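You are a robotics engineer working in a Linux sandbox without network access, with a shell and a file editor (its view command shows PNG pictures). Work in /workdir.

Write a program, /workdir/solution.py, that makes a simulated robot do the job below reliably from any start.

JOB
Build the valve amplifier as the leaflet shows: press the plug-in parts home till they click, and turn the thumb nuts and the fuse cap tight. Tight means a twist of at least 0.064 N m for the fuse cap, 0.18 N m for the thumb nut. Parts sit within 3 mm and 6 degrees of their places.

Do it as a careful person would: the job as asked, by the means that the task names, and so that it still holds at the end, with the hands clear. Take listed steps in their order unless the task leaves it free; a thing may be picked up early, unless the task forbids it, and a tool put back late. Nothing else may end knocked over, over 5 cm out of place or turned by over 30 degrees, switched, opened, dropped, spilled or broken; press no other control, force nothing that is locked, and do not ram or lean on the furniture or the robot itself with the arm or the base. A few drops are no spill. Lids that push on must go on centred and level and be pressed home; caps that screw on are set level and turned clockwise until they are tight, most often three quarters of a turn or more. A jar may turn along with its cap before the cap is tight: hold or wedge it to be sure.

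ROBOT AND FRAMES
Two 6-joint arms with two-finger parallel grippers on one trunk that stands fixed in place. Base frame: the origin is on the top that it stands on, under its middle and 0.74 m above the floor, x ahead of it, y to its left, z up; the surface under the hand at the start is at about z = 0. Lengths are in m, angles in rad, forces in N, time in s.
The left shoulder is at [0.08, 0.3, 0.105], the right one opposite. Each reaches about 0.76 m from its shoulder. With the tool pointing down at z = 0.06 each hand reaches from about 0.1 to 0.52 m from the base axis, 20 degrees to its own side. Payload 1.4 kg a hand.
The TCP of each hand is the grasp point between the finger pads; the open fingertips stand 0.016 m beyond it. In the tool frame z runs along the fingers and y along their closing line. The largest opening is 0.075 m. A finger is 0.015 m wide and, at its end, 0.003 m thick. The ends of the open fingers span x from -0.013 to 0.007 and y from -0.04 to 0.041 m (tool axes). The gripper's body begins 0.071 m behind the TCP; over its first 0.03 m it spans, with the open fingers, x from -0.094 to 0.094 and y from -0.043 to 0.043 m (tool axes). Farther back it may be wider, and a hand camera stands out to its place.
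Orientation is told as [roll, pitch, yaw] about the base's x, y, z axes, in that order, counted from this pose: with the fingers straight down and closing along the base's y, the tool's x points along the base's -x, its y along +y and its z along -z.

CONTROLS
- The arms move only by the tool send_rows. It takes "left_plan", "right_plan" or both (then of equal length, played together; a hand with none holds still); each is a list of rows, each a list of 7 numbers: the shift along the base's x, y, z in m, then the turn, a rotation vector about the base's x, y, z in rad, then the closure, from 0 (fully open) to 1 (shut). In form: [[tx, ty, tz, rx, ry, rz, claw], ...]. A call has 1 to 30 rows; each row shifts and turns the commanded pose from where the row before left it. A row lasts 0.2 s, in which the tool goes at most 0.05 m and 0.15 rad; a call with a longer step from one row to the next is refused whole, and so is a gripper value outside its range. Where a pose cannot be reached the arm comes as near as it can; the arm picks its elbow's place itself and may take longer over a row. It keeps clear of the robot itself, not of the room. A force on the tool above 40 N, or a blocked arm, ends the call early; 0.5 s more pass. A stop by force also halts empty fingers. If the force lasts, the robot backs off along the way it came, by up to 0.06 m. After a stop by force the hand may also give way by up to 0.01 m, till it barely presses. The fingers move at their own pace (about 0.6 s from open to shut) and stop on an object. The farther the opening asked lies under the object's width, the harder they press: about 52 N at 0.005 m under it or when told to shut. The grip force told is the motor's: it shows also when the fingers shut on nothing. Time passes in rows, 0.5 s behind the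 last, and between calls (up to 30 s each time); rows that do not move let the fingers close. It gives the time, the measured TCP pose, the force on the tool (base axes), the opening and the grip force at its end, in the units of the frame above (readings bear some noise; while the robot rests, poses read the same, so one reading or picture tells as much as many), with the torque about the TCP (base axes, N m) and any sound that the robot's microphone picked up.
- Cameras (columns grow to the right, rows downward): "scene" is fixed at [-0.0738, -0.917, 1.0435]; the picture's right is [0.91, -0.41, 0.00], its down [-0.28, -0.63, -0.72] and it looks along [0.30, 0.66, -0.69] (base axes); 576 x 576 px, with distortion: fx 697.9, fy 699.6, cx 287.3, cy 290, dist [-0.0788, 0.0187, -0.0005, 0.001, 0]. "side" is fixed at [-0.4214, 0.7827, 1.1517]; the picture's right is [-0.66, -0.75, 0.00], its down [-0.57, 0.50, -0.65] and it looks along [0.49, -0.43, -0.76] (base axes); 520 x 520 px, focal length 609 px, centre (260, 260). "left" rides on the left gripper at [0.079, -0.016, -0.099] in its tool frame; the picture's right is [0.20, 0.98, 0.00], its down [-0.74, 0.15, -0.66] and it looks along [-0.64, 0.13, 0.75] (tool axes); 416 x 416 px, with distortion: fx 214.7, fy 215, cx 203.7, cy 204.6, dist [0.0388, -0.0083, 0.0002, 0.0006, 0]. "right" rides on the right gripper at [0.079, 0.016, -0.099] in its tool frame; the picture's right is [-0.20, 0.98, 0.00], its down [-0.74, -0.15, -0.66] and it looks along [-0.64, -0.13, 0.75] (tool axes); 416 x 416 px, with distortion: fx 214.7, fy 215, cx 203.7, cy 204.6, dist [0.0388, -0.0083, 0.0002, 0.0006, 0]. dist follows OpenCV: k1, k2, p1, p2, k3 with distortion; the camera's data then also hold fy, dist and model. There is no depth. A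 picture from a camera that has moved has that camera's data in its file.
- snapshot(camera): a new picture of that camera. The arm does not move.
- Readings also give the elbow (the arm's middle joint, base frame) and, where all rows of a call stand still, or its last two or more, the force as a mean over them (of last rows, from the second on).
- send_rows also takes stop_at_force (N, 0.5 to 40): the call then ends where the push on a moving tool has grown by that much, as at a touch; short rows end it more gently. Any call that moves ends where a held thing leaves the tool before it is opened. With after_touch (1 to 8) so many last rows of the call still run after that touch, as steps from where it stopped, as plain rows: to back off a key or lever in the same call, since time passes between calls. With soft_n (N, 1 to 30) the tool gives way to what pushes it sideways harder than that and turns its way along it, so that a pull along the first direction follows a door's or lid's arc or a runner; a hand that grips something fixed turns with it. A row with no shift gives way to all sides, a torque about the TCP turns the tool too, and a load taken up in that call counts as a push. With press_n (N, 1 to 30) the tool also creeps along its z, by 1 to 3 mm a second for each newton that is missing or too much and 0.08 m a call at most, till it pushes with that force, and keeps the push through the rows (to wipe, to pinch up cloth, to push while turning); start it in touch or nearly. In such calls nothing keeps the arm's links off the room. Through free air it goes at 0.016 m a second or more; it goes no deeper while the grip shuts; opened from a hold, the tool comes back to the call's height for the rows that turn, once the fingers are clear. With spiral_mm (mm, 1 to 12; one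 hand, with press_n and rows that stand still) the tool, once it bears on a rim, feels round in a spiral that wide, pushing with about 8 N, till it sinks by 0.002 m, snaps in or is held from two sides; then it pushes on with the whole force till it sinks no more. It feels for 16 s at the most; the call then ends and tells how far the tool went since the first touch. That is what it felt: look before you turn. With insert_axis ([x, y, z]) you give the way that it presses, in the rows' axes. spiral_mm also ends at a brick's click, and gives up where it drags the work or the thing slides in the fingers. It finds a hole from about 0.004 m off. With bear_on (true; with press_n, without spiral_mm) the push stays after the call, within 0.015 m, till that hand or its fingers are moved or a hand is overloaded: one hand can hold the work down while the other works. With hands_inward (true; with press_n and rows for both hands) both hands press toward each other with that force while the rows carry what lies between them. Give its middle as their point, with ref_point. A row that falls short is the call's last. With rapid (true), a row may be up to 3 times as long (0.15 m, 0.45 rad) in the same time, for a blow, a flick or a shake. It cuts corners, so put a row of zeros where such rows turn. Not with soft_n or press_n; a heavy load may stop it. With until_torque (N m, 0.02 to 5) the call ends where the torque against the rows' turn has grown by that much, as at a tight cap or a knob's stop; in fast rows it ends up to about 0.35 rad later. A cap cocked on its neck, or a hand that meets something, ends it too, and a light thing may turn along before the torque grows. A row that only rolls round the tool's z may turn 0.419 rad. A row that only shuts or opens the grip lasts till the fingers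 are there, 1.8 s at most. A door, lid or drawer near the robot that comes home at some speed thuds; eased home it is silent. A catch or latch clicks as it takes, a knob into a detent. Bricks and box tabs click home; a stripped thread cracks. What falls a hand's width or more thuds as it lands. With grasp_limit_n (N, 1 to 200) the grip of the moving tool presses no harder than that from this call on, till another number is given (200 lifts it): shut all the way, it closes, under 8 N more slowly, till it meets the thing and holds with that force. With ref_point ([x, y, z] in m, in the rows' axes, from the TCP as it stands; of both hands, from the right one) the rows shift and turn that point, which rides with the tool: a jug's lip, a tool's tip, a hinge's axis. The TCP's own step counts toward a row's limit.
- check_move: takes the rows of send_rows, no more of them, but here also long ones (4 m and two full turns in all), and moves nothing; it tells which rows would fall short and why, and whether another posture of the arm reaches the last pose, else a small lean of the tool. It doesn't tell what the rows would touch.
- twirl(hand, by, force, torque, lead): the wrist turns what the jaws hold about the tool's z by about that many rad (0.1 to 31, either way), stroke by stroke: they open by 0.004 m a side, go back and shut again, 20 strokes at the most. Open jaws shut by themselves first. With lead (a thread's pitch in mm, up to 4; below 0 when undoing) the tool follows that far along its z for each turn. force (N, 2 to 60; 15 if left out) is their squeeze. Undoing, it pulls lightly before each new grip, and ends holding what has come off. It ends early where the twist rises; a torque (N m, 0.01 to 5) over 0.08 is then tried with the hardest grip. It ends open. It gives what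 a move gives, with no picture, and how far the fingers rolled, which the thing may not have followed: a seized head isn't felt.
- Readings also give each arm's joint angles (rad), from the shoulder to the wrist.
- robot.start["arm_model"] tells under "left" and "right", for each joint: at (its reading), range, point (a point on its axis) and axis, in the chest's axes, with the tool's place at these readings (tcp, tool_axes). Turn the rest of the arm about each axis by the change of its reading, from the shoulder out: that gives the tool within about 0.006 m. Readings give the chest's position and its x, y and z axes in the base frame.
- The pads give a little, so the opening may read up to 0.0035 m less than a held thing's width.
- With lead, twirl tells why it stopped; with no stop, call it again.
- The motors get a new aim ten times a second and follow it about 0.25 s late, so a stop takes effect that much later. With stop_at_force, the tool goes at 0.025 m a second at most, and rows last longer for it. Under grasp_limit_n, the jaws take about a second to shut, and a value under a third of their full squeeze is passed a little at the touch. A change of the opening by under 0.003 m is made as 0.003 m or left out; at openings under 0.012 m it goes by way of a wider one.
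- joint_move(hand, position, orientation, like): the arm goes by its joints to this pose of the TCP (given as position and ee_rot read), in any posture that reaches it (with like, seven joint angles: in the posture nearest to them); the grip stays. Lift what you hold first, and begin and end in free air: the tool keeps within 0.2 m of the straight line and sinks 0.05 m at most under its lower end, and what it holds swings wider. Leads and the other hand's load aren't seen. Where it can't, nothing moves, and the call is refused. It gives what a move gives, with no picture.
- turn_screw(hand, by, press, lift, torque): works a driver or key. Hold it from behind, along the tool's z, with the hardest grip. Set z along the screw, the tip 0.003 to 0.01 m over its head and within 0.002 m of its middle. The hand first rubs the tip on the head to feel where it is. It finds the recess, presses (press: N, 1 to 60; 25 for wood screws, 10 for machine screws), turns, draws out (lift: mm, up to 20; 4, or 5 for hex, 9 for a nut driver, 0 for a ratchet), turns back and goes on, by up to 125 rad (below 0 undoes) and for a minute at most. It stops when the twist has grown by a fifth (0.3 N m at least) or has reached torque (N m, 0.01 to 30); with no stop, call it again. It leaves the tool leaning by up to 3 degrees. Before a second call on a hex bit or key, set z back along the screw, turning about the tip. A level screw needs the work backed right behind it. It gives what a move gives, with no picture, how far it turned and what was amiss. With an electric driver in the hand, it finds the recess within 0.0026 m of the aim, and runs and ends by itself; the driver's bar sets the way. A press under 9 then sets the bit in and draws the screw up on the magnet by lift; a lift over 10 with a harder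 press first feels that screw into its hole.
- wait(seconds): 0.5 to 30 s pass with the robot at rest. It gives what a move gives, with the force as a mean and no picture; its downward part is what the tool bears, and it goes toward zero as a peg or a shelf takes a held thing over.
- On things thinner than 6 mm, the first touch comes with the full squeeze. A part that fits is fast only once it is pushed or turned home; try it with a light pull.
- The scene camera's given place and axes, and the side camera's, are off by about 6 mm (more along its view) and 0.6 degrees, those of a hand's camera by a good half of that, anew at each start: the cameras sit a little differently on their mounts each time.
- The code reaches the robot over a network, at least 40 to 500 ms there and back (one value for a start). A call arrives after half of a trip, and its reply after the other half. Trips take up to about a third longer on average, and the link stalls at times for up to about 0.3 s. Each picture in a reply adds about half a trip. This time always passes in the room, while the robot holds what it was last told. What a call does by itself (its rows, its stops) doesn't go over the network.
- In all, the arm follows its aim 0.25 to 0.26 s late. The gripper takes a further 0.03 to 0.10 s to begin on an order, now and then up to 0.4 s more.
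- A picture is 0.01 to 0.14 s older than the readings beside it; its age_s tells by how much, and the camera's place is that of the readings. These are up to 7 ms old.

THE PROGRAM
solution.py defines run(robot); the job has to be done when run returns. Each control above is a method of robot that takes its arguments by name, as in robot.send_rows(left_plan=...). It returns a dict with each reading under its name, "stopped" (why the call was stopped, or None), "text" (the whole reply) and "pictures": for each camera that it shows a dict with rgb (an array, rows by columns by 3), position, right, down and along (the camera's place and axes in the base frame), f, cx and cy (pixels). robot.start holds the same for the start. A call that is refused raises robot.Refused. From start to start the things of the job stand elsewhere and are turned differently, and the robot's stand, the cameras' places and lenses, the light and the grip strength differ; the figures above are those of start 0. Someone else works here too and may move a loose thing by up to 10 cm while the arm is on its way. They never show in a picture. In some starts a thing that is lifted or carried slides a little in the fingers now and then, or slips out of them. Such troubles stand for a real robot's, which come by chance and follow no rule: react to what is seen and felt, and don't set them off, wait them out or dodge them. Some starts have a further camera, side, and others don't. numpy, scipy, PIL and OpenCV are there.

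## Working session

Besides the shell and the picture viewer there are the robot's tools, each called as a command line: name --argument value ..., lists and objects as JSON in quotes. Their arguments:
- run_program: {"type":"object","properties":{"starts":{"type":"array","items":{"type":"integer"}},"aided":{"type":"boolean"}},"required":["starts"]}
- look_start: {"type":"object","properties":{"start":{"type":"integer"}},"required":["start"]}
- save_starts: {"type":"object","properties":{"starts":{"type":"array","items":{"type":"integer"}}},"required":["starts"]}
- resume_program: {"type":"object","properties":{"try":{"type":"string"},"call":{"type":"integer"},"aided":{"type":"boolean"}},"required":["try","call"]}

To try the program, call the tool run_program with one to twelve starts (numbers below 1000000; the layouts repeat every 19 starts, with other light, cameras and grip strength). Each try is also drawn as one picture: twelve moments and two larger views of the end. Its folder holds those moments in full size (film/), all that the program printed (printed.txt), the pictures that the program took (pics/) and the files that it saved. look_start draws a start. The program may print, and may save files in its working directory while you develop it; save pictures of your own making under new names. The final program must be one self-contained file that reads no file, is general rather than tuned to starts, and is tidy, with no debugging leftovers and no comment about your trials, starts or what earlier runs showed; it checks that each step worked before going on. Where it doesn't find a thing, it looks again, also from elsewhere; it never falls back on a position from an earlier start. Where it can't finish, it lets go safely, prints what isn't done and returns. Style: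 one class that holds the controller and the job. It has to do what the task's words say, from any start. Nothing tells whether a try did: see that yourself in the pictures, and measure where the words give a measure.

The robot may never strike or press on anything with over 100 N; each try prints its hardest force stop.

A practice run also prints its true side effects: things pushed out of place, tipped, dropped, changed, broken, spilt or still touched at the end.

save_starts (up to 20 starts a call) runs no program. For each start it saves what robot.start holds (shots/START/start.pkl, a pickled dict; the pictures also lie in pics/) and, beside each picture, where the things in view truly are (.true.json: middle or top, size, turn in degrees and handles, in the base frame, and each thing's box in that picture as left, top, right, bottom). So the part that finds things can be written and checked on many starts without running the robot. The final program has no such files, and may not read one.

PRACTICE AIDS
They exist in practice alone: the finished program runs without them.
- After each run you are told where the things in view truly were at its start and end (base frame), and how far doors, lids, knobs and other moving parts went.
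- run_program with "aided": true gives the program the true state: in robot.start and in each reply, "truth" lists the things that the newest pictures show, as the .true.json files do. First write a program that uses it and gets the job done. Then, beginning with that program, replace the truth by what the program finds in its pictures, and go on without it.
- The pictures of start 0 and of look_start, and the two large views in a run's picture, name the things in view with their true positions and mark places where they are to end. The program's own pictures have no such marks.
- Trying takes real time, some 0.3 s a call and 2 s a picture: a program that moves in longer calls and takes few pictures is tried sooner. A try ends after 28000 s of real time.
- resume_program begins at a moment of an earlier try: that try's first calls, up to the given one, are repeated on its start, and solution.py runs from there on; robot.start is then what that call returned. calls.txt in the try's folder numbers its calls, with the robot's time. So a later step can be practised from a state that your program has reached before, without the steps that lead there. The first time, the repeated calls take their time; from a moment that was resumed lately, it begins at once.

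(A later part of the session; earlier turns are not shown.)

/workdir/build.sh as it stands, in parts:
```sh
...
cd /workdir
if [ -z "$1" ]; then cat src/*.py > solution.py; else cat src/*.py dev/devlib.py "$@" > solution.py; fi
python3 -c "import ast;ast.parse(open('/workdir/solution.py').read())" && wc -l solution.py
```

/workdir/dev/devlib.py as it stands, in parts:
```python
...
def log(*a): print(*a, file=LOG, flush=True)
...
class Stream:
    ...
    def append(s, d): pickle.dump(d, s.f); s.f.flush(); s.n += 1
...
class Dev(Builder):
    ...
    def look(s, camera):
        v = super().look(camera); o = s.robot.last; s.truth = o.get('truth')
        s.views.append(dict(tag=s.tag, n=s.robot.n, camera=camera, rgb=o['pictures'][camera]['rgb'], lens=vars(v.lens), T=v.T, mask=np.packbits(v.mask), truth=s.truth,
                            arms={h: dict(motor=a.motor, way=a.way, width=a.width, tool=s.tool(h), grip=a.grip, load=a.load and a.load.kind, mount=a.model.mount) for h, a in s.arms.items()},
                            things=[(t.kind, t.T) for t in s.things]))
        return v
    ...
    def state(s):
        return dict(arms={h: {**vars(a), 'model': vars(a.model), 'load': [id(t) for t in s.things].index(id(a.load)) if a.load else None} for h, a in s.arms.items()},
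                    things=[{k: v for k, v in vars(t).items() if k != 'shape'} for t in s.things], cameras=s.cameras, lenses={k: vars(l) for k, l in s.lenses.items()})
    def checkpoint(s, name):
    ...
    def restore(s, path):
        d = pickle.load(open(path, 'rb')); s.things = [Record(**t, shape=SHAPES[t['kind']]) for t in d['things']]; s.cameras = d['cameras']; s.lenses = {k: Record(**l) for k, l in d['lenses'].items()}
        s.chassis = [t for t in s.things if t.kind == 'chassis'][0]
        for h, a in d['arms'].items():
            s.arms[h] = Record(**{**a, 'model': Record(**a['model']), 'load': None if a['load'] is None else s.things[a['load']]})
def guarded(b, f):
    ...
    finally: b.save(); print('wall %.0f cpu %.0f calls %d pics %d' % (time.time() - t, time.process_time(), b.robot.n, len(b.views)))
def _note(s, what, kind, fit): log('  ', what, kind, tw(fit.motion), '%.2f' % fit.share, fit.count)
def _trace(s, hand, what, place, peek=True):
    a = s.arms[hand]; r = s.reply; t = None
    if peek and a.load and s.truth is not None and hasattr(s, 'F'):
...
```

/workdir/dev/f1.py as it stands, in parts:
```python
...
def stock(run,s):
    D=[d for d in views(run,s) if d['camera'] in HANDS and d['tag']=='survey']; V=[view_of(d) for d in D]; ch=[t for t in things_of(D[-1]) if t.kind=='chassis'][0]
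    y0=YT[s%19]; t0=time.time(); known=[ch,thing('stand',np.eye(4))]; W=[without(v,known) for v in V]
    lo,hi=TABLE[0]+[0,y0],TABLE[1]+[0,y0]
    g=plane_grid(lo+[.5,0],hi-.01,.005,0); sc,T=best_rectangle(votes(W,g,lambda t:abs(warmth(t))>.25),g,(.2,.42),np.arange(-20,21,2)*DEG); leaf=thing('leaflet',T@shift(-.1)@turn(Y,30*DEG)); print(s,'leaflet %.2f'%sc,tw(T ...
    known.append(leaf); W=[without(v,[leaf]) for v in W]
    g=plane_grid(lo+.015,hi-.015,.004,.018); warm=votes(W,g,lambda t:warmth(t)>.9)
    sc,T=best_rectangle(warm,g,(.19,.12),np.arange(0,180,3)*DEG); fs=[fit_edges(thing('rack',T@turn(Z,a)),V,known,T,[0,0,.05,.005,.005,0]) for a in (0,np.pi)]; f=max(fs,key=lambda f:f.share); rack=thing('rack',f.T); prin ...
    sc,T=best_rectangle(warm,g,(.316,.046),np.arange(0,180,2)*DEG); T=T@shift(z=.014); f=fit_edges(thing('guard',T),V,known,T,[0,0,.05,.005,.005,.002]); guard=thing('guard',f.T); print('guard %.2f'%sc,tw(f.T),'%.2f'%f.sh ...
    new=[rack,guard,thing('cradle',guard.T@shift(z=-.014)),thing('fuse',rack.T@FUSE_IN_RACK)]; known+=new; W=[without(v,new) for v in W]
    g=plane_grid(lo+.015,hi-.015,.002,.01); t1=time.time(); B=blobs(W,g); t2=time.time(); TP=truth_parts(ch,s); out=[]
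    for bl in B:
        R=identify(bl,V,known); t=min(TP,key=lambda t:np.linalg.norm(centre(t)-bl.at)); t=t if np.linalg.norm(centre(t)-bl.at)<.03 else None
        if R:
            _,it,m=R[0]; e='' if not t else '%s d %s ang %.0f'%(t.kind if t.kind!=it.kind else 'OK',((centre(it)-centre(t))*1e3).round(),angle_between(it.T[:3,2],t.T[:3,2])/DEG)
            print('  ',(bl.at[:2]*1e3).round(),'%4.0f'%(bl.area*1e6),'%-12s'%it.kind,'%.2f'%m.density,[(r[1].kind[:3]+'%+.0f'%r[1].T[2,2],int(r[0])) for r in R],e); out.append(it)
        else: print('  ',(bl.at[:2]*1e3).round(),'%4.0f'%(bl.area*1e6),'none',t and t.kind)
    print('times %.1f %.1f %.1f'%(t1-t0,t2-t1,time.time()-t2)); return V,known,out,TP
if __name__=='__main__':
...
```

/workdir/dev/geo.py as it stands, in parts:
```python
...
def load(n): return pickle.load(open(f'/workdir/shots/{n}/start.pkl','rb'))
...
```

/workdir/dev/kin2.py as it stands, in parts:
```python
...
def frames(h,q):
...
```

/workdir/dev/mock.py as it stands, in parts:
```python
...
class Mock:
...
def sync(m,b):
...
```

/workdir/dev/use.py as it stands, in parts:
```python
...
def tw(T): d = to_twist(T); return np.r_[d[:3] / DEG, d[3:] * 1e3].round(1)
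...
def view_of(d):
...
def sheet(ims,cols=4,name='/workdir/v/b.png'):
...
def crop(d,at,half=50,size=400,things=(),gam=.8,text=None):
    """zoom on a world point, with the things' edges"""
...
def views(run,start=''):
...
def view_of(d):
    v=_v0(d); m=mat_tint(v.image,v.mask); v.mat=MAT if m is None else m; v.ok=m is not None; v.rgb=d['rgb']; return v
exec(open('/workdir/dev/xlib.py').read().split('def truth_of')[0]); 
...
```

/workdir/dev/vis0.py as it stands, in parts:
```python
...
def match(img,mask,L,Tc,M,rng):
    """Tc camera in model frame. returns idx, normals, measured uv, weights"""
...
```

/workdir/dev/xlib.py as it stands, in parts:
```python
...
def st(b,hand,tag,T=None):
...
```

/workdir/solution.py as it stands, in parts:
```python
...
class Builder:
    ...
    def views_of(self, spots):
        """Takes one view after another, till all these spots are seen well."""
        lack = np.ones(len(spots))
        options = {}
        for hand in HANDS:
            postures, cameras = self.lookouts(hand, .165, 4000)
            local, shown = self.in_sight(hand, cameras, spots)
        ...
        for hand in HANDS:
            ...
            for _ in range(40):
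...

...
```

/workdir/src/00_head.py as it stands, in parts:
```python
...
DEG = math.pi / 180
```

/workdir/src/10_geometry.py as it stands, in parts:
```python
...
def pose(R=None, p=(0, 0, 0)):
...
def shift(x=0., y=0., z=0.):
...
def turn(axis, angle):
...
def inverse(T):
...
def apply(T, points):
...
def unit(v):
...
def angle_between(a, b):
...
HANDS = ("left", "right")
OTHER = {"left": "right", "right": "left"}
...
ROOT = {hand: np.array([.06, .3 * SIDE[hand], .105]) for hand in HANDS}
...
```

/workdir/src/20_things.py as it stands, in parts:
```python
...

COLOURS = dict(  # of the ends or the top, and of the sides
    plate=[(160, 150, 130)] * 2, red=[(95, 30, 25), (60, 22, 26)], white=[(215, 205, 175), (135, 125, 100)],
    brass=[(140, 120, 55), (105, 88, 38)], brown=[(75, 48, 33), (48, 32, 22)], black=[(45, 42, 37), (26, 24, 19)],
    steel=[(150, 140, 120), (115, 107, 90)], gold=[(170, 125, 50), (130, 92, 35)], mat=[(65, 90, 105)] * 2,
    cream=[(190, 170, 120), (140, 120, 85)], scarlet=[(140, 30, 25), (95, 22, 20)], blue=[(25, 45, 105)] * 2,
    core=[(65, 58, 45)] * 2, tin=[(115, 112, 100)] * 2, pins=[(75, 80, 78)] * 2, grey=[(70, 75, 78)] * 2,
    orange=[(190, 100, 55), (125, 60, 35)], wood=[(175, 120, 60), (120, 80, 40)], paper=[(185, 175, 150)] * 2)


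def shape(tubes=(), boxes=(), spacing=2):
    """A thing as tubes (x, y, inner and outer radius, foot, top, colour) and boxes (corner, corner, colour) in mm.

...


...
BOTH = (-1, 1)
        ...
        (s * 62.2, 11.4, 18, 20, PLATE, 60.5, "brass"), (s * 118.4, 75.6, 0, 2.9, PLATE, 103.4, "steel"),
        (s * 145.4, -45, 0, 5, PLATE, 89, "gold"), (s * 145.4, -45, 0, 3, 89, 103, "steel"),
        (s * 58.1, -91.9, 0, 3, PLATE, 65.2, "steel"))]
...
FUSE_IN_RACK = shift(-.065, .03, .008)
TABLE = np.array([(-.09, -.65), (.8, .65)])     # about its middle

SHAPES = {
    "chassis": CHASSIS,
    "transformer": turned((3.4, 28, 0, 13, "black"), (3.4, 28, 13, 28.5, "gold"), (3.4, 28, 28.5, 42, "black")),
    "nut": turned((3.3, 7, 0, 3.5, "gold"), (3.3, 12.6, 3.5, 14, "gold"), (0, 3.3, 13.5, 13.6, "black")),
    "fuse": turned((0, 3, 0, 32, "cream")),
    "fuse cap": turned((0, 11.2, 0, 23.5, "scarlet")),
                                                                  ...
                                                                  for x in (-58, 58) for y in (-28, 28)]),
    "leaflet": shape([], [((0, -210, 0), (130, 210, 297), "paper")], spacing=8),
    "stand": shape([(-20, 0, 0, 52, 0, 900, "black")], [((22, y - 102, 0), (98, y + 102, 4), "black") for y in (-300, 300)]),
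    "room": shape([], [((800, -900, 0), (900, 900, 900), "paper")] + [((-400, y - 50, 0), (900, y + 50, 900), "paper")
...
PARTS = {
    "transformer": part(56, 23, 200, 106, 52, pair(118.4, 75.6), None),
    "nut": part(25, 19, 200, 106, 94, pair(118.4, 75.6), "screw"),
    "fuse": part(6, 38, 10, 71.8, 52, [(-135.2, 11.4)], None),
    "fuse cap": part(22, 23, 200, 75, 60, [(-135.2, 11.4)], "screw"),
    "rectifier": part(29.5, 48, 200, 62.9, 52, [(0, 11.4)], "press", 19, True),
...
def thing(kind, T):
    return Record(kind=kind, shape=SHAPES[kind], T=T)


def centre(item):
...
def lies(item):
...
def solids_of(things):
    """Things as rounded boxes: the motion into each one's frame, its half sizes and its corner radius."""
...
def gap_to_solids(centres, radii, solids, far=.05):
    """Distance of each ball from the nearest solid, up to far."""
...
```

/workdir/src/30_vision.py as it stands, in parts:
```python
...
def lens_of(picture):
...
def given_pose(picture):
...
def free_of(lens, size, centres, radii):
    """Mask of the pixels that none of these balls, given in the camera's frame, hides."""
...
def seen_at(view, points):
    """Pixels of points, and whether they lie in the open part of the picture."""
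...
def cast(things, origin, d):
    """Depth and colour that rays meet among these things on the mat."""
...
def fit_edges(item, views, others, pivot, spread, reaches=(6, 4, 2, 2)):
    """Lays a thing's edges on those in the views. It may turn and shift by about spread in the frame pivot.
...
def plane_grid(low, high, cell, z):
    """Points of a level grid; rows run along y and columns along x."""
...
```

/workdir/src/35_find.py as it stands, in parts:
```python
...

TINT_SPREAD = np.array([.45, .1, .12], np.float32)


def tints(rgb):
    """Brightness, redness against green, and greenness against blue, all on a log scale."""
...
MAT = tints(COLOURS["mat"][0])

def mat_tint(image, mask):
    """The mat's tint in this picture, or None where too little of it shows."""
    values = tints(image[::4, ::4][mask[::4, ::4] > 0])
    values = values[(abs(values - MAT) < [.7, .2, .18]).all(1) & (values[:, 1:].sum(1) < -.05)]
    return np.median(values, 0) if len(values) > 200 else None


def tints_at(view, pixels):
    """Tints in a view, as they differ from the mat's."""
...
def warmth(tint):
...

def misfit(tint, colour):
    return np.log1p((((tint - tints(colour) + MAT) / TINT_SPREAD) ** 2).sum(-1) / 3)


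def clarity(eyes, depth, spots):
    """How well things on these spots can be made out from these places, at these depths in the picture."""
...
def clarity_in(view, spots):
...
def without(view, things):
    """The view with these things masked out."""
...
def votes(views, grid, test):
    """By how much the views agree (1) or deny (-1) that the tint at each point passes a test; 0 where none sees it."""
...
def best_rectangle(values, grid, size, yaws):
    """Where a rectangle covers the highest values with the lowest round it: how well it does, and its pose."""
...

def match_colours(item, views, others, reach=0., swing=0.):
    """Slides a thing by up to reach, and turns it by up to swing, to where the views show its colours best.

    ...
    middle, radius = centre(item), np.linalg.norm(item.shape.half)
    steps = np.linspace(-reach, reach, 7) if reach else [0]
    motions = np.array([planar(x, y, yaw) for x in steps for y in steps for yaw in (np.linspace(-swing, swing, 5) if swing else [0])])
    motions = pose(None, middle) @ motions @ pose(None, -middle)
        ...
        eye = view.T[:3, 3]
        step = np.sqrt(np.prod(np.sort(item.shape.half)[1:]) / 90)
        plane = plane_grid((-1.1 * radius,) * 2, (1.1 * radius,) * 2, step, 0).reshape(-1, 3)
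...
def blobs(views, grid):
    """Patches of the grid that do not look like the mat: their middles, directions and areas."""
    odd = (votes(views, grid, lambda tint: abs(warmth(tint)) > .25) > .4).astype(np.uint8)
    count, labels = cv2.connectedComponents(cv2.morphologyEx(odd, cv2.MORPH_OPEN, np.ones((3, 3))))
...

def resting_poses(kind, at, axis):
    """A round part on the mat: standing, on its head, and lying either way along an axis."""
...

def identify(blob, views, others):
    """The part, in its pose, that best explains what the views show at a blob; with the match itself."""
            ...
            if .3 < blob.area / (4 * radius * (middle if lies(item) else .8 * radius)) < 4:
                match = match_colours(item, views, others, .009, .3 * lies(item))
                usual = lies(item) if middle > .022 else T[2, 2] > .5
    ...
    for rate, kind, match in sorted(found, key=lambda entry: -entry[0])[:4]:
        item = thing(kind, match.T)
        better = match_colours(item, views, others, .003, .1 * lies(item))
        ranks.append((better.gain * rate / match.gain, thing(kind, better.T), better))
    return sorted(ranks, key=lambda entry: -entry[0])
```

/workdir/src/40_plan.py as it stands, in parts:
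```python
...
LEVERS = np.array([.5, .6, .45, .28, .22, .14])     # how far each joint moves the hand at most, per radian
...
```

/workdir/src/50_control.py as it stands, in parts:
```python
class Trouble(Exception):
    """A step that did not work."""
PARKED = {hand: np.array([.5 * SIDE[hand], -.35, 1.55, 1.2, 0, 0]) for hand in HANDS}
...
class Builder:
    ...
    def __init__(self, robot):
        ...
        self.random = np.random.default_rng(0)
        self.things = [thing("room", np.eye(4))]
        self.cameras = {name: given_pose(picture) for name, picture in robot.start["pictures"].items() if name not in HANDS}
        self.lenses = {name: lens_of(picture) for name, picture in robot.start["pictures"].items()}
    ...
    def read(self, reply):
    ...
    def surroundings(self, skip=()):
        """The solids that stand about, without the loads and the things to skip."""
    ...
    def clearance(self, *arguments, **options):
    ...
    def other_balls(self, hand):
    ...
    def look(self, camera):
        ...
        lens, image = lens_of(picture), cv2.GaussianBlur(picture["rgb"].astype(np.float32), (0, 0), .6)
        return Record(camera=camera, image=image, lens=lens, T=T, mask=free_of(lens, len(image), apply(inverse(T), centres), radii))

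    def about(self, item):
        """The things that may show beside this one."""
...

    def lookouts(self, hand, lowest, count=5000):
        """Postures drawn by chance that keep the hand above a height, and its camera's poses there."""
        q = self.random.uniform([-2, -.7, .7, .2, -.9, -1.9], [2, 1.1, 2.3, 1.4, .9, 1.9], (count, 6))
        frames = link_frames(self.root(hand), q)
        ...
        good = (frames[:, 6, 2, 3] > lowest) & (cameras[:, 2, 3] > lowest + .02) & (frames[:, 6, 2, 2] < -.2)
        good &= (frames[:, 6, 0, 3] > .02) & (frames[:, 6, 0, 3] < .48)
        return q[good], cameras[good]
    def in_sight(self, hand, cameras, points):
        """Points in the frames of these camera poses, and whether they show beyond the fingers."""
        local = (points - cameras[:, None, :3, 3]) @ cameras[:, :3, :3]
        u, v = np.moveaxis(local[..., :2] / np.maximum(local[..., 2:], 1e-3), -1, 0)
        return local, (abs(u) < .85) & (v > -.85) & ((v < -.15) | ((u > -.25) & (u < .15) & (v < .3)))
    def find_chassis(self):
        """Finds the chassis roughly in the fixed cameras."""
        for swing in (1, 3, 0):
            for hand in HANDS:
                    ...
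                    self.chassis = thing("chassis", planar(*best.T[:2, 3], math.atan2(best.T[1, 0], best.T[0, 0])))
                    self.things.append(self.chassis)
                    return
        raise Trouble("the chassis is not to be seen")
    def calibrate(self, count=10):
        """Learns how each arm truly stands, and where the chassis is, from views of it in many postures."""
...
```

```bash
cd /workdir; python3 - <<'E'
s=open('src/20_things.py').read()
a=s.index('COLOURS = dict('); b=s.index('def shape(')
s=s[:a]+'''COLOURS = dict(  # of the ends or the top, and of the sides
    mat=[(65, 90, 105)] * 2, plate=[(160, 150, 130)] * 2, red=[(95, 30, 25), (60, 22, 26)],
    white=[(215, 205, 175), (135, 125, 100)], brass=[(140, 120, 55), (105, 88, 38)],
    copper=[(170, 125, 50), (130, 92, 35)], steel=[(150, 140, 120), (115, 107, 90)],
    brown=[(60, 45, 33), (38, 32, 25)], black=[(36, 36, 31), (22, 22, 19)], gold=[(125, 100, 40), (62, 56, 29)],
    cream=[(155, 153, 125), (85, 88, 75)], scarlet=[(110, 40, 33), (50, 23, 25)], blue=[(32, 54, 98)] * 2,
    grey=[(46, 60, 67)] * 2, core=[(52, 53, 45)] * 2, pins=[(63, 68, 65)] * 2, tin=[(102, 104, 92)] * 2,
    orange=[(160, 90, 55), (110, 58, 35)], wood=[(150, 110, 60), (90, 66, 38)], paper=[(185, 175, 150)] * 2)


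'''+s[b:]
s=s.replace('PLATE, 89, "gold")','PLATE, 89, "copper")')
s=s.replace('''shape([(-20, 0, 0, 52, 0, 900, "black")], [((22, y - 102, 0), (98, y + 102, 4), "black") for y in (-300, 300)]),''','''shape([(-20, 0, 0, 54, 0, 900, "black")], [((20, y - 104, 0), (100, y + 104, 4), "black") for y in (-300, 300)]),''')
open('src/20_things.py','w').write(s)
s=open('src/35_find.py').read()
s=s.replace('''TINT_SPREAD = np.array([.45, .1, .12], np.float32)

''','')
s=s.replace('''    return np.log1p((((tint - tints(colour) + MAT) / TINT_SPREAD) ** 2).sum(-1) / 3)
''','''    """How unlikely a surface of this colour is to show this tint."""
    usual = tints(colour) - MAT
    spread = np.float32([.35, .06, .07]) + np.float32([0, .15, .12]) * abs(usual)
    return np.log1p((((tint - usual) / spread) ** 2).sum(-1) / 3) + np.log(spread).sum(-1) / 3
''')
s=s.replace('''reach=0., swing=0.):''','''reach=0., swing=0., fine=90):''')
s=s.replace("np.linspace(-reach, reach, 7)","np.linspace(-reach, reach, 5)").replace("np.linspace(-swing, swing, 5)","np.linspace(-swing, swing, 3)").replace("[1:]) / 90)","[1:]) / fine)")
s=s.replace(".009, .3 * lies(item))",".007, .15 * lies(item), 25)")
s=s.replace('''        item = thing(kind, match.T)
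        better = match_colours(item, views, others, .003, .1 * lies(item))
        ranks.append((better.gain * rate / match.gain, thing(kind, better.T), better))''','''        item, better = thing(kind, match.T), match
        for reach in (.004, .0012):
            better = match_colours(item, views, others, reach, 20 * reach * lies(item))
            item.T = better.T
        ranks.append((better.gain * rate / match.gain, item, better))''')
open('src/35_find.py','w').write(s)
s=open('dev/f1.py').read()
s=s.replace("known=[ch,thing('stand',np.eye(4))]","st=pickle.load(open(f'/workdir/runs/{run}_start{s}/state_cal.pkl','rb')); off=np.mean([st['arms'][h]['model']['root'][:3,3]-ROOT[h] for h in HANDS],0); known=[ch,thing('stand',shift(*off[:2]))]")
s=s.replace("g=plane_grid(lo+.015,hi-.015,.002,.01)","g=plane_grid(lo+[.07,.03],hi-[.06,.03],.002,.01)")
s=s.replace("""            print('  ',(bl.at""","""            if not(t and t.kind==it.kind and angle_between(it.T[:3,2],t.T[:3,2])<.2 and np.linalg.norm(centre(it)-centre(t))<.007 and m.density>.7) and bl.area>60e-6: print('  ',(bl.at""")
s=s.replace("""        else: print('  ',(bl.at[:2]*1e3).round(),'%4.0f'%(bl.area*1e6),'none',t and t.kind)""","")
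s=s.replace("print('times","import collections; print(dict(collections.Counter(t.kind for t in out if t.kind!='fuse')),'times")
open('dev/f1.py','w').write(s)
E
(python3 dev/f1.py 021 19 20 21 22 > /tmp/o1 & python3 dev/f1.py 021 23 27 28 >/tmp/o2; wait; cat /tmp/o1 /tmp/o2) | sed "s/'//g; s/np.float64//g"
```

```text
19 leaflet 0.56 [  0.    0.    6.  555.5  99.5   0. ] 0.135
rack 0.86 [  0.   -0.   92.2 361.6 455.8  -0. ] [(0.4), (0.35)]
guard 0.76 [  -0.    -0.    -0.5  371.1 -315.7   14.6] 0.59
   [45. -9.] 2424 transformer  0.85 [(tra+1, 1898), (rec+0, 1629), (tra-1, 1609), (tra-0, 1264)] 
   [407. 290.] 1408 can          1.76 [(can+0, 2490), (can-0, 2447), (out+0, 1314), (can+1, 1286)] 
   [127. 569.] 1232 can          1.45 [(can+0, 2085), (can-0, 2066), (out+0, 990), (out-0, 982)] OK d [-5.  3.  1.] ang 180
   [241. 474.] 1056 capacitor    1.54 [(cap-0, 2195), (cap+0, 2175), (cap-1, 1300), (cap+1, 367)] 
   [ 256. -112.]  776 knob         2.03 [(kno+1, 1060), (kno-1, 793), (kno+0, 651), (nut+1, 561)] 
   [ 264. -185.]  708 nut          2.84 [(nut+1, 1604), (kno+1, 1333), (nut-1, 1318), (nut+0, 986)] 
   [ 135. -160.]  652 nut          2.70 [(nut+1, 663), (nut-1, 537), (kno+1, 524), (nut+0, 365)] 
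   [ 112. -369.]  268 output valve 0.59 [(out-1, 316), (inp-1, 258), (rec+1, 226), (out+1, 205)] 
   [710. 328.]  224 can          1.23 [(can-1, 501), (can+1, 494), (kno+1, 445), (kno-1, 381)] 
   [ 164. -330.]  108 fuse         0.17 [(fus+0, 5), (fus-0, 5), (fus-1, -1), (fus+1, -1)] 
{transformer: 1, can: 3, capacitor: 1, knob: 1, nut: 2, output valve: 1} times 2.6 2.5 7.3
20 leaflet 0.54 [  0.    0.    4.  565.2  58.    0. ] 0.13
rack 0.82 [ -0.   -0.   91.1 329.5 449.9  -0. ] [(0.44), (0.38)]
guard 0.79 [  -0.     0.     0.2  358.8 -310.1   14.6] 0.70
   [ 196. -152.] 2796 transformer  1.72 [(tra+1, 5231), (tra-1, 4443), (tra+0, 2213), (tra-0, 2202)] 
   [244. 623.] 1624 capacitor    1.57 [(cap-0, 3125), (cap+0, 2651), (cap-1, 1600), (cap+1, 1149)] 
   [ 320. -118.]  748 nut          2.85 [(nut+1, 1563), (nut-1, 1189), (nut-0, 1103), (nut+0, 1094)] 
   [ 323. -215.]  732 nut          2.85 [(nut+1, 1581), (kno+1, 1474), (nut-1, 1301), (nut+0, 941)] 
   [ 362. -388.]  724 knob         2.57 [(kno+1, 1624), (kno-1, 1055), (nut+1, 913), (can+1, 838)] 
{transformer: 1, capacitor: 1, nut: 2, knob: 1} times 2.2 1.8 6.1
21 leaflet 0.50 [  0.    0.   -2.  560.1 108.5   0. ] 0.125
rack 0.90 [ -0.    0.   90.1 345.3 450.   -0. ] [(0.53), (0.45)]
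guard 0.79 [  -0.     0.     5.3  326.4 -337.5   14.1] 0.67
   [483. 134.] 1936 capacitor    1.58 [(cap+0, 3212), (cap-0, 2873), (cap-1, 1801), (cap+1, 1052)] 
   [450. 607.] 1548 can          1.81 [(can+0, 2625), (can-0, 2617), (out-0, 1364), (out+0, 1353)] 
   [ 259. -120.]  888 knob         2.31 [(kno+1, 1736), (kno-1, 1188), (kno-0, 916), (nut+1, 873)] 
   [ 501. -140.]  724 nut          2.90 [(nut+1, 1408), (nut-1, 1220), (kno+1, 967), (nut+0, 964)] 
   [ 297. -195.]  696 nut          2.89 [(nut+1, 1622), (nut-1, 1338), (kno+1, 1335), (nut-0, 1065)] 
   [41. -8.]  100 fuse         0.46 [(fus+1, 42), (fus-1, 35), (fus-0, 27), (fus+0, 27)] 
   [ 721. -114.]   92 fuse         2.15 [(fus-0, 107), (fus+0, 107), (fus+1, 43), (fus-1, 37)] 
   [43. 21.]   72 fuse         0.81 [(fus-0, 109), (fus+0, 109), (fus+1, 100), (fus-1, 85)] 
{capacitor: 1, can: 1, knob: 1, nut: 2} times 2.3 1.8 5.9
22 leaflet 0.62 [  0.    0.    4.  580.2  98.    0. ] 0.13
rack 0.85 [  0.   -0.   90.1 348.7 449.6  -0. ] [(0.49), (0.43)]
guard 0.75 [   0.     0.   177.   326.8 -315.3   13.1] 0.53
   [523. 584.] 1640 can          1.58 [(can+0, 2190), (can-0, 2184), (out+0, 997), (inp-0, 957)] 
   [363. 601.] 1164 capacitor    1.02 [(cap-0, 1990), (cap+0, 1946), (cap-1, 862), (cap+1, 537)] 
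   [ 325. -153.]  784 knob         2.40 [(kno+1, 1679), (kno-1, 1196), (kno+0, 934), (kno-0, 827)] 
   [41.  4.]  776 output valve 1.11 [(out-0, 827), (inp+0, 791), (inp-0, 772), (out+0, 771)] 
   [ 26. -86.]  716 nut          2.52 [(nut+1, 1381), (kno+1, 1352), (nut-1, 1079), (kno-1, 898)] 
   [ 385. -219.]  688 nut          2.94 [(nut+1, 1571), (kno+1, 1375), (nut-1, 1270), (nut-0, 876)] 
   [ 78. 422.]   84 fuse         0.39 [(fus+0, 53), (fus+0, 53), (fus+1, 21), (fus-1, 18)] 
   [344. 619.]   64 fuse         -0.94 [(fus-1, -86), (fus+1, -102), (fus+0, -145), (fus+0, -145)] 
{can: 1, capacitor: 1, knob: 1, output valve: 1, nut: 2} times 3.3 2.0 6.0
23 leaflet 0.45 [  0.   0.   0. 570. 215.   0.] 0.23
rack 0.88 [  0.    0.   89.7 388.2 557.2  -0. ] [(0.53), (0.45)]
guard 0.74 [   0.     0.   178.4  303.1 -208.8   14.2] 0.55
   [41. -6.] 1348 output valve 1.30 [(out-0, 1205), (out+0, 1193), (rec+0, 1105), (rec-0, 981)] 
   [518. 411.] 1300 capacitor    0.96 [(cap+0, 1584), (cap-0, 1451), (cap-1, 816), (cap+1, 404)] 
   [498.  84.]  696 nut          3.12 [(nut+1, 1753), (nut-1, 1460), (kno+1, 1327), (nut+0, 1064)] 
   [163. 119.]  696 knob         2.25 [(kno+1, 1611), (kno-1, 1086), (nut+1, 865), (kno-0, 852)] 
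   [ 56. 116.]  692 nut          2.62 [(nut+1, 1456), (kno+1, 1263), (nut-1, 1225), (nut-0, 893)] 
{output valve: 1, capacitor: 1, nut: 2, knob: 1} times 4.1 2.3 7.2
27 leaflet 0.54 [  0.    0.    2.  580.1 196.5   0. ] 0.23
rack 0.91 [ -0.    0.   87.3 375.5 527.2  -0. ] [(0.62), (0.55)]
guard 0.79 [  -0.     0.     7.8  284.1 -212.7   15.7] 0.52
   [232. 536.] 1248 can          1.58 [(can+0, 1841), (can-0, 1839), (inp+0, 1012), (inp-0, 1009)] 
   [135. 422.]  928 capacitor    1.02 [(cap+0, 1609), (cap-0, 1535), (cap-1, 1054), (cap+1, 514)] 
   [41.  2.]  916 output valve 1.13 [(out+0, 1005), (out-0, 957), (rec+0, 878), (rec-0, 786)] 
   [182. -19.]  776 knob         2.14 [(kno+1, 1578), (kno-1, 1130), (kno+0, 907), (nut+1, 805)] 
   [411.  -4.]  700 nut          2.92 [(nut+1, 1642), (nut-1, 1279), (kno+1, 1102), (nut-0, 910)] 
   [237. -86.]  696 nut          2.49 [(nut+1, 1361), (kno+1, 1077), (nut+0, 1054), (nut-0, 1019)] 
   [113. 361.]  144 output valve 0.35 [(out+1, 83), (inp-1, 82), (inp+1, 77), (out-1, 66)] 
   [  -7. -388.]  112 fuse         1.16 [(fus+0, 190), (fus-0, 190), (fus+1, 19), (fus-1, 16)] 
   [151. 397.]   60 fuse         -0.05 [(fus+0, -2), (fus+0, -2), (fus-1, -9), (fus+1, -10)] 
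{can: 1, capacitor: 1, output valve: 2, knob: 1, nut: 2} times 2.5 2.4 7.3
28 leaflet 0.68 [  0.   0.   0. 590. 170.   0.] 0.23
rack 0.87 [  0.    0.   89.5 361.8 542.7  -0. ] [(0.56), (0.48)]
guard 0.82 [  -0.    -0.   178.6  453.  -235.2   14.2] 0.58
   [209. 666.] 1300 can          1.41 [(can+0, 1984), (can-0, 1949), (inp-0, 843), (inp+0, 839)] 
   [45.  0.] 1240 rectifier    0.79 [(rec+0, 1137), (out+0, 1136), (rec-0, 1135), (out-0, 1063)] 
   [101. 555.]  928 capacitor    1.33 [(cap-0, 2047), (cap+0, 1736), (cap-1, 1084), (cap+1, 617)] 
   [262.   8.]  772 knob         1.93 [(kno+1, 1321), (kno-1, 1006), (kno-0, 837), (kno+0, 764)] 
   [ 404. -116.]  728 nut          2.93 [(nut+1, 1651), (kno+1, 1325), (nut-1, 1291), (nut-0, 1039)] 
   [326. -30.]  720 nut          3.00 [(nut+1, 1674), (kno+1, 1355), (nut-1, 1328), (nut+0, 1062)] 
   [52. 65.]  672 knob         0.71 [(kno+1, 513), (kno-1, 498), (kno-0, 443), (kno+0, 440)] nut d [ 1. -2.  3.] ang 0
   [ 81. 553.]  304 capacitor    0.83 [(cap-1, 586), (cap+1, 330), (fus-0, -71), (fus+0, -71)] 
{can: 1, rectifier: 1, capacitor: 2, knob: 2, nut: 2} times 2.2 1.8 5.7
```

```bash
cd /workdir; cat > /tmp/a.py <<'E'
exec(open('/workdir/dev/use.py').read())
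ims=[]
SHAPES['p']=shape([(-20, 0, 0, 54, 0, 40, "black"),(-20,0,0,20,40,900,'white')], [((20, y - 104, 0), (100, y + 104, 4), "black") for y in (-300, 300)])
for s in (19,28,23):
    st=pickle.load(open(f'/workdir/runs/021_start{s}/state_cal.pkl','rb')); off=np.mean([st['arms'][h]['model']['root'][:3,3]-ROOT[h] for h in HANDS],0); print(off*1e3,[tw(st['arms'][h]['model']['root']) for h in HANDS])
    D=[d for d in views('021',s) if d['camera'] in HANDS]; D=sorted(D,key=lambda d:-clarity_in(view_of(d),np.array([[0,0,.02],[.04,0,0],[0,.04,0],[0,-.04,0]])).sum())[:2]
    for d in D: ims.append(crop(d,[0,0,.03],110,400,[thing('p',shift(*off[:2]))]))
for s in (14,18):
    p=pickle.load(open(f'/workdir/shots/{s}/start.pkl','rb'))['pictures']['scene' if s==14 else 'side']; n=len(p['rgb'])
    ims.append(crop(dict(camera='scene',rgb=p['rgb'],lens=vars(lens_of(p)),T=given_pose(p),mask=np.packbits(np.pad(np.ones((n-2,n-2),np.uint8),1)),n=s,tag=''),[0,0,.25],160,400,[thing('p',np.eye(4))]))
sheet(ims,4)
E
python3 /tmp/a.py
```

```text
[-0.6 -0.9  3.7] [array([  0. ,  -0.5,  -0.1,  58.4, 300. , 107.8]), array([  -0. ,   -1.1,    0.1,   60.4, -301.9,  109.7])]
[1.1 0.7 1.1] [array([ -0. ,  -0.2,  -0.2,  51.8, 304.5, 107.1]), array([  -0.3,   -0.5,   -0.3,   70.5, -303.2,  105. ])]
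[-2.  -0.1  0.2] [array([  0. ,  -1.1,   0.1,  62. , 301.1, 104. ]), array([  -0.2,   -0.9,    0.1,   54.1, -301.4,  106.4])]
```

View /workdir/v/b.png

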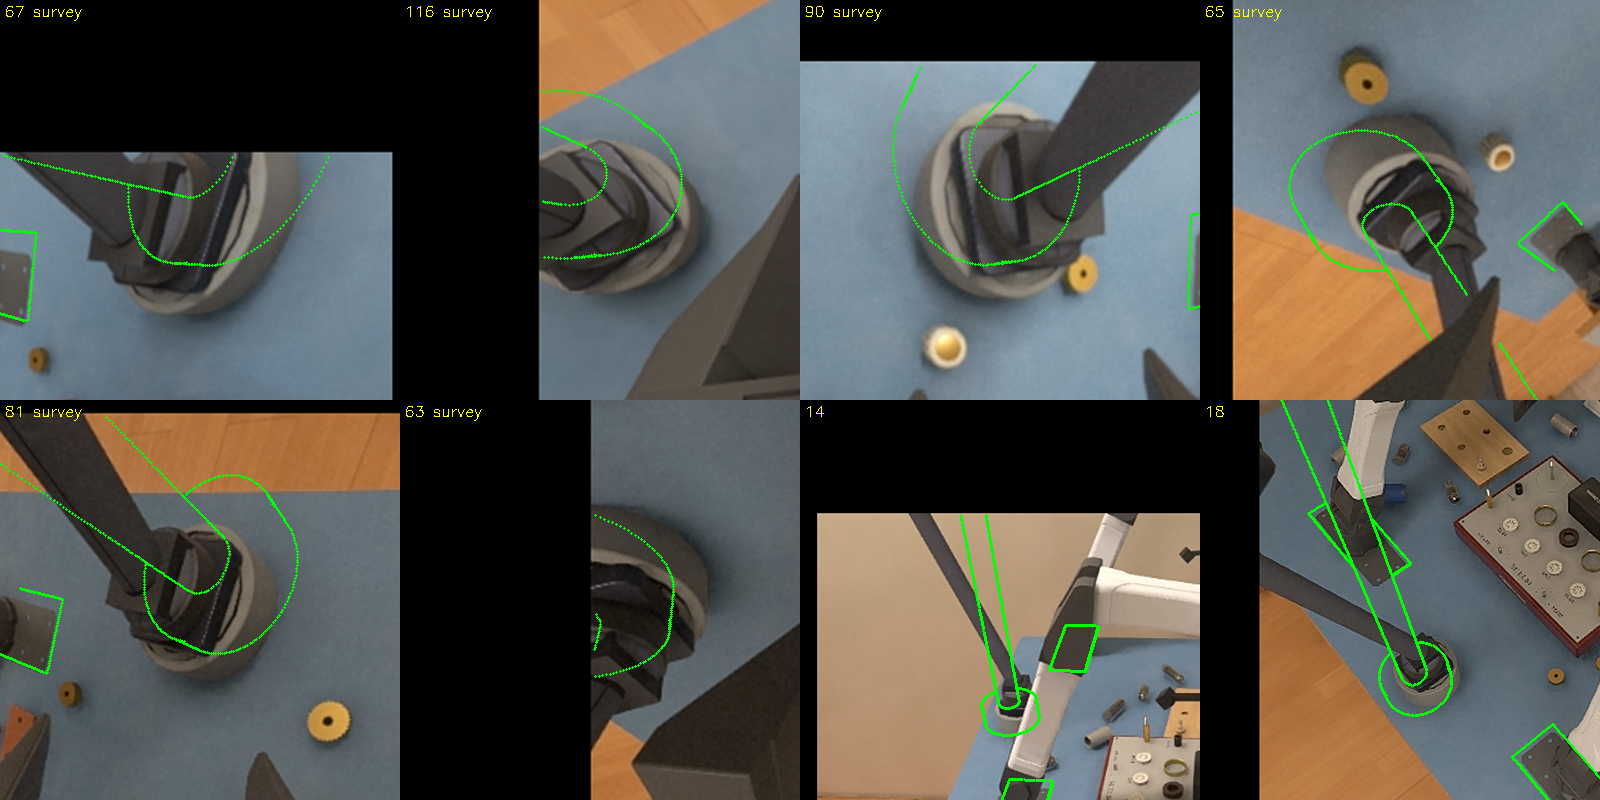

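```bash
cd /workdir; python3 - <<'E'
s=open('src/20_things.py').read()
a=s.index('    "stand":'); b=s.index('    "room":')
s=s[:a]+'''    "stand": shape([(0, 0, 0, 52, 0, 45, "black"), (0, 0, 0, 40, 45, 110, "black"), (-22, 0, 0, 38, 110, 200, "black"),
                    (-65, 0, 0, 45, 200, 330, "black"), (-140, 0, 0, 75, 330, 900, "black")],
                   [((16, y - 104, 0), (104, y + 104, 4), "black") for y in (-300, 300)]),
'''+s[b:]
s=s.replace('''    "leaflet": shape([], [((0, -210, 0), (130, 210, 297), "paper")], spacing=8),''','''    "leaflet": shape([], [((0, -210, 0), (175, 210, 297), "paper")], spacing=8),''')
s=s.replace('''return Record(kind=kind, shape=SHAPES[kind], T=T)''','''return Record(kind=kind, shape=SHAPES[kind], T=T, fitted=False, known_end=False)''')
s=s.replace("TABLE = np.array(","LEAFLET_LEAN = turn(Y, 30 * DEG)\nTABLE = np.array(")
open('src/20_things.py','w').write(s)

s=open('src/35_find.py').read()
s=s.replace("lambda tint: abs(warmth(tint)) > .25) > .4","unlike_mat) > .4")
s=s.replace('''def misfit(''','''def unlike_mat(tint):
    return abs(warmth(tint) - .04) > .18


def misfit(''')
a=s.index('def identify(')
s=s[:a]+'''def best_views(views, at, count=3):
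    return sorted(views, key=lambda view: -clarity_in(view, at + .02 * np.array([X, Y, -X, -Y])).sum())[:count]


def refine(item, views, others, reaches=(.004, .0012)):
    """Moves a thing to where its colours match best, and gives the match."""
    for reach in reaches:
        match = match_colours(item, views, others, reach, 20 * reach * lies(item))
        item.T = match.T
    return match


def identify(blob, kinds, views, others):
    """The part of one of these kinds, in its pose, that best explains what the views show at a blob; or None."""
    views, rough, fine = best_views(views, blob.at), [], []
    for kind in kinds:
        radius, _, middle = SHAPES[kind].half
        for T in resting_poses(kind, blob.at, blob.axis):
            item = thing(kind, T)
            if .42 < blob.area / (4 * radius * (middle if lies(item) else .8 * radius)) < 4:
                odds = 1 if (lies(item) if middle > .022 else T[2, 2] > .5) else .85
                match = match_colours(item, views, others, .007, .15 * lies(item), 25)
                rough.append((match.gain * odds, odds, thing(kind, match.T)))
    for _, odds, item in sorted(rough, key=lambda entry: -entry[0])[:4]:
        match = refine(item, views, others)
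        if match.density > .6 and match.seen > .6:
            item.gain = match.gain * odds
            fine.append(item)
    return max(fine, key=lambda item: item.gain, default=None)


def turned_round(item):
    """A lying part with its ends exchanged."""
    return thing(item.kind, pose(None, centre(item)) @ turn(Z, np.pi) @ pose(None, -centre(item)) @ item.T)


def table_middle(view):
    """The y of the table's middle, by the mat's colour in a view from afar."""
    grid = plane_grid((TABLE[0, 0], -1.05), (TABLE[1, 0], 1.05), .01, 0)
    pixels, shown = seen_at(view, grid)
    rows = (shown * (.8 - unlike_mat(tints_at(view, pixels)))).sum(1)
    return grid[np.convolve(rows, np.ones(round(200 * TABLE[1, 1])), "valid").argmax(), 0, 1] + TABLE[1, 1]
'''
open('src/35_find.py','w').write(s)

s=open('src/50_control.py').read()
s=s.replace('''        self.things = [thing("room", np.eye(4))]
''','''        self.things = [thing("stand", np.eye(4))]
        self.mats = dict.fromkeys(robot.start["pictures"], MAT)
''')
s=s.replace('''        return Record(camera=camera, image=image, lens=lens, T=T, mask=free_of(lens, len(image), apply(inverse(T), centres), radii))
''','''        mask = free_of(lens, len(image), apply(inverse(T), centres), radii)
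        self.mats[camera] = mat_tint(image, mask, self.mats[camera])
        return Record(image=image, lens=lens, T=T, mask=mask, mat=self.mats[camera])
''')
s=s.replace('''        """Finds the chassis roughly in the fixed cameras."""
        for swing in (1, 3, 0):''','''        """Finds the chassis and the table roughly in the fixed cameras."""
        for swing in (1, 0, -1):''')
s=s.replace('''                    self.things.append(self.chassis)
''','''                    self.room = thing("room", shift(y=table_middle(view)))
                    self.things += [self.chassis, self.room]
                    self.things += [thing("leaflet", self.room.T @ shift(.53, .12 * side) @ LEAFLET_LEAN) for side in BOTH]
''')
open('src/50_control.py','w').write(s)
s=open('src/35_find.py').read()
s=s.replace('''def mat_tint(image, mask):
    """The mat's tint in this picture, or None where too little of it shows."""''','''def mat_tint(image, mask, before):
    """The mat's tint in this picture, or the one from before where too little of it shows."""''').replace("> 200 else None","> 300 else before")
open('src/35_find.py','w').write(s)
s=open('dev/use.py').read()
s=s.replace("m=mat_tint(v.image,v.mask); v.mat=MAT if m is None else m; v.ok=m is not None;","v.mat=d['mat'] if 'mat' in d else mat_tint(v.image,v.mask,MAT);")
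open('dev/use.py','w').write(s)
s=open('dev/devlib.py').read()
s=s.replace("T=v.T, mask=","T=v.T, mat=v.mat, mask=")
s=s.replace("cameras=s.cameras, lenses=","cameras=s.cameras, mats=s.mats, lenses=")
s=s.replace("s.chassis = [t for t in s.things if t.kind == 'chassis'][0]","s.chassis = [t for t in s.things if t.kind == 'chassis'][0]; s.room = [t for t in s.things if t.kind == 'room'][0]; s.mats = d.get('mats', s.mats)")
open('dev/devlib.py','w').write(s)
E
cat > src/55_find.py <<'E'

    # ------------------------------------------------------------ finding the parts

    def loose(self, kind=None):
        """The parts, of one kind or of all, that are neither fitted nor held."""
        return [item for item in self.things if item.kind in PARTS and kind in (None, item.kind) and not item.fitted
                and all(item is not arm.load for arm in self.arms.values())]

    def forget(self, items):
        self.things = [item for item in self.things if all(item is not gone for gone in items)]

    def mat_grid(self, cell, z, middle=None, radius=None):
        """A grid over the part of the mat on which things may lie, or over what lies round a point of it."""
        low, high = TABLE + self.room.T[:2, 3] + [(.07, .02), (-.06, -.02)]
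        if middle is not None:
            middle = np.clip(middle[:2], low, high)
            low, high = np.maximum(low, middle - radius), np.minimum(high, middle + radius)
        return plane_grid(low, high, cell, z)

    def views_of(self, spots):
        """Takes one view after another, till all these spots are seen well."""
        big = [item for item in self.things if item.kind in ("chassis", "stand")]
        spots = spots[gap_to_solids(spots, 0, solids_of(big)) > .01]
        lack, views = np.ones(len(spots)), []
        owner = np.where(spots[:, 1] > 0, *HANDS)
        for hand in HANDS:
            postures, cameras = self.lookouts(hand, .165, 4000)
            local, shown = self.in_sight(hand, cameras, spots)
            hopes = (shown * clarity(cameras[:, None, :3, 3], local[..., 2], spots)).astype(np.float32)
            for _ in range(25):
                gains = np.minimum(hopes, lack) @ ((owner == hand) | (hand == HANDS[1]))
                some = np.argsort(-gains / (1 + 2 * np.linalg.norm((postures - self.posture(hand)) * LEVERS, axis=1)))[:100]
                some = some[self.clearance(hand, postures[some], self.surroundings(), other=self.other_balls(hand)) > .03]
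                if not len(some) or gains[some[0]] < 2:
                    break
                self.travel(hand, postures[some[0]], .025, rest=2)
                views.append(self.look(hand))
                lack = np.maximum(lack - clarity_in(without(views[-1], big), spots), 0)
                hopes[:, hopes[some[0]] > 0] *= .85
                hopes[some[0]] = 0
            self.travel(hand, PARKED[hand], .02)
        return views

    def survey(self):
        """Looks the whole mat over, and notes anew everything that lies on it."""
        views = self.views_of(self.mat_grid(.03, .01).reshape(-1, 3))
        self.forget(self.loose() + [item for item in self.things if item.kind in ("leaflet", "rack")])
        self.find_furniture(views)
        self.take_stock(views, self.mat_grid(.002, .01))

    def find_furniture(self, views):
        """Notes the leaflet, the rack with the fuse in it, and the guard on its cradle."""
        grid = self.mat_grid(.005, 0)[:, 90:]
        odd = votes([without(view, self.about(None)) for view in views], grid, unlike_mat)
        _, T = best_rectangle(odd, grid, (.2, .42), np.arange(-20, 21, 2) * DEG)
        self.things.append(thing("leaflet", T @ shift(-.1) @ LEAFLET_LEAN))
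        known, grid = self.about(None), self.mat_grid(.004, .018)
        warm = votes([without(view, known) for view in views], grid, lambda tint: warmth(tint) > .9)
        score, T = best_rectangle(warm, grid, (.19, .12), np.arange(0, 180, 3) * DEG)
        if score > .5:
            fits = [fit_edges(thing("rack", T @ turn(Z, half)), best_views(views, T[:3, 3], 5), known, T,
                              [0, 0, .05, .005, .005, 0]) for half in (0, np.pi)]
            self.things.append(thing("rack", max(fits, key=lambda fit: fit.share).T))
            self.things.append(thing("fuse", self.things[-1].T @ FUSE_IN_RACK))
        score, T = best_rectangle(warm, grid, (.316, .046), np.arange(0, 180, 2) * DEG)
        if score > .5:
            T = fit_edges(thing("guard", T @ shift(z=.014)), best_views(views, T[:3, 3], 6), known, T,
                          [0, 0, .05, .005, .005, .002]).T
            self.things += [thing("guard", T), thing("cradle", T @ shift(z=-.014))]

    def take_stock(self, views, grid):
        """Notes the round parts that the views show on this grid and that are not known yet."""
        kinds = sorted(PARTS.keys() - {"guard", "fuse"})
        for blob in blobs([without(view, self.about(None)) for view in views], grid):
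            others = [item for item in self.about(None) if np.linalg.norm(centre(item) - blob.at) < np.linalg.norm(item.shape.half) + .15]
            if gap_to_solids(blob.at[None], 0, solids_of(others))[0] > .005:
                item = identify(blob, kinds, views, others)
                self.note("blob", blob, item)
                self.things += [item] if item else []

    def close_lookout(self, hands, points, facing):
        """A hand and a clear posture from which its camera sees one of these points from near by and face on."""
        options = []
        for hand in hands:
            postures, cameras = self.lookouts(hand, .06, 40000, .6)
            local, shown = self.in_sight(hand, cameras, points + .025 * np.array([[X], [Y], [-X], [-Y]]).repeat(len(points), 1))
            to = unit(cameras[:, None, :3, 3] - points)
            depth = np.maximum(local[..., 2].mean(1), .13)
            worth = shown.all(1) * np.minimum((to * facing).sum(-1), .7) * (to[..., 2] > .5) / depth
            some = np.argsort(-worth.max(1))[:150]
            for k in some[self.clearance(hand, postures[some], self.surroundings(), other=self.other_balls(hand)) > .02][:30]:
                eye, point = cameras[k, :3, 3], points[worth[k].argmax()]
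                if cast(self.about(None), eye, (point - eye)[None])[0][0] > .88:
                    options.append((worth[k].max() - .5 * np.linalg.norm((postures[k] - self.posture(hand)) * LEVERS), hand, postures[k]))
        if not options:
            raise Trouble("no camera gets a close view")
        return max(options, key=lambda option: option[0])[1:]

    def inspect(self, item, hands=HANDS):
        """Looks at the ends of a lying part till it is clear which is its foot."""
        ends = np.array([(0, 0, 0), (0, 0, 2 * item.shape.middle[2])])
        for end in (0, 1):
            hand, posture = self.close_lookout(hands, apply(item.T, ends[end:end + 1]), (2 * end - 1) * item.T[:3, 2])
            self.travel(hand, posture, rest=2)
            self.look(hand)
            self.park(hand)

    def park(self, hand):
        self.travel(hand, PARKED[hand])
E
python3 - <<'E'
s=open('/workdir/src/50_control.py').read()
s=s.replace("def lookouts(self, hand, lowest, count=5000):","def lookouts(self, hand, lowest, count, farthest=.48):").replace("(frames[:, 6, 0, 3] < .48)","(frames[:, 6, 0, 3] < farthest)")
s=s.replace("uniform([-2, -.7, .7, .2, -.9, -1.9], [2, 1.1, 2.3, 1.4, .9, 1.9], (count, 6))","uniform([-2, -.7, .7, .2, -.9, -1.9], [2, 1.1, 2.6, 1.4, .9, 1.9], (count, 6))")
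s=s.replace('''        local = (points - cameras[:, None, :3, 3]) @ cameras[:, :3, :3]
''','''        local = (points.reshape(-1, 3) - cameras[:, None, :3, 3]) @ cameras[:, :3, :3]
        local = local.reshape(len(cameras), *points.shape)
''')
open('/workdir/src/50_control.py','w').write(s)
s=open('/workdir/dev/devlib.py').read()
s=s.replace("def _note(s, what, kind, fit): log(","def _note(s, what, kind, fit):\n    if what=='blob': return log('  blob', kind.at[:2]*1e3, int(kind.area*1e6), fit and (fit.kind, int(fit.gain), round(float(fit.T[2,2]))))\n    log(")
s=s.replace("s.things = [Record(**t, shape=SHAPES[t['kind']])","s.things = [Record(**{'fitted':False,'known_end':False,**t}, shape=SHAPES[t['kind']])")
open('/workdir/dev/devlib.py','w').write(s)
E
cat > dev/x10.py <<'E'
def job(b):
    b.find_chassis(); log('table',b.room.T[1,3]); b.calibrate(); b.checkpoint('cal')
    b.tag='survey'; b.survey(); b.checkpoint('survey')
    import collections; c=collections.Counter(t.kind for t in b.loose()); print(len(b.loose()),{k:c[k] for k in PARTS if c[k]!={'nut':4}.get(k,len(PARTS[k].places))})
    b.park=lambda h:0; last=None; old=b.travel
    def travel(h,q,*a,**k):
        if np.abs(b.posture(OTHER[h])-PARKED[OTHER[h]]).max()>.1: old(OTHER[h],PARKED[OTHER[h]])
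        old(h,q,*a,**k)
    b.travel=travel
    for it in sorted(b.loose(),key=lambda t:-centre(t)[1]):
        if lies(it):
            b.tag='inspect %d'%[id(t) for t in b.things].index(id(it))
            try: b.inspect(it)
            except Trouble as e: log(it.kind,e); print(it.kind,e)
def run(robot): guarded(Dev(robot), job)
E
cat > /tmp/m.py <<'E'
__name__='x'
exec(open('/workdir/dev/mock.py').read())
exec('def views'+open('/workdir/dev/use.py').read().split('def views')[1].split('_v0')[0]); import glob
def view_of(d):
    n=len(d['rgb']); v=Record(image=cv2.GaussianBlur(d['rgb'].astype(np.float32),(0,0),.6),lens=Record(**d['lens']),T=d['T'],mask=np.unpackbits(d['mask']).reshape(n,n)); v.mat=mat_tint(v.image,v.mask,MAT); return v
YT=[.135,.13,.125,.13,.23,-.27,-.175,-.265,.23,.23]
for s in range(19,29): print(s,round(table_middle(view_of(views('021',s)[0])),3),YT[s-19],end='; ')
m=Mock(4); b=Dev(m); m.b=b; b.restore('/workdir/runs/021_start23/state_cal.pkl'); sync(m,b); b.room.T=shift(y=.23); b.things.append(thing('stand',np.eye(4)))
b.find_chassis=b.calibrate=lambda:0; old=b.views_of
def vo(s): print(len(old(s))); return [view_of(d) for d in views('021',23) if d['tag']=='survey']
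b.views_of=vo
guarded(b,job); print(m.t)
E
./build.sh dev/xlib.py dev/x10.py; python3 /tmp/m.py; cat /tmp/mock/log.txt
```

```text
1698 solution.py
19 0.12 0.135; 20 0.15 0.13; 21 0.14 0.125; 22 0.13 0.13; 23 0.24 0.23; 24 -0.26 -0.27; 25 -0.15 -0.175; 26 -0.25 -0.265; 27 0.27 0.23; 28 0.24 0.23; 36
20 {}
wall 15 cpu 19 calls 114 pics 54
209.80000000000007
table 0.23
CHECKPOINT cal call 0
  blob [ 534.5 -103.5] 2996 ('transformer', 6426, 1)
  blob [ 320.2 -104.2] 2892 ('transformer', 5340, 1)
  blob [519.1 414.9] 1960 ('capacitor', 1716, 0)
  blob [502.3 341.9] 1824 ('rectifier', 2766, 0)
  blob [564.4 581.2] 1492 ('capacitor', 2139, 0)
  blob [224.6 466. ] 1312 ('can', 1653, 0)
  blob [160.2 645.3] 1308 ('can', 1787, 0)
  blob [133.1 453.3] 960 ('output valve', 1888, 0)
  blob [ 401.  -101.3] 940 ('knob', 1677, 1)
  blob [143.4 381.7] 852 ('output valve', 1544, 0)
  blob [ 108.2 -141.1] 848 ('nut', 1387, 1)
  blob [464.1 -16.1] 740 ('nut', 1442, 1)
  blob [162.9 118.4] 712 ('knob', 1614, 1)
  blob [ 56.1 116.3] 700 ('nut', 1456, 1)
  blob [498.3  84.2] 696 ('nut', 1753, 1)
  blob [214.9 550.3] 684 ('input valve', 1093, 0)
  blob [168.4 270.4] 680 ('input valve', 790, 0)
  blob [ 192.8 -275.9] 672 ('fuse cap', 1173, 1)
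CHECKPOINT survey call 76
```

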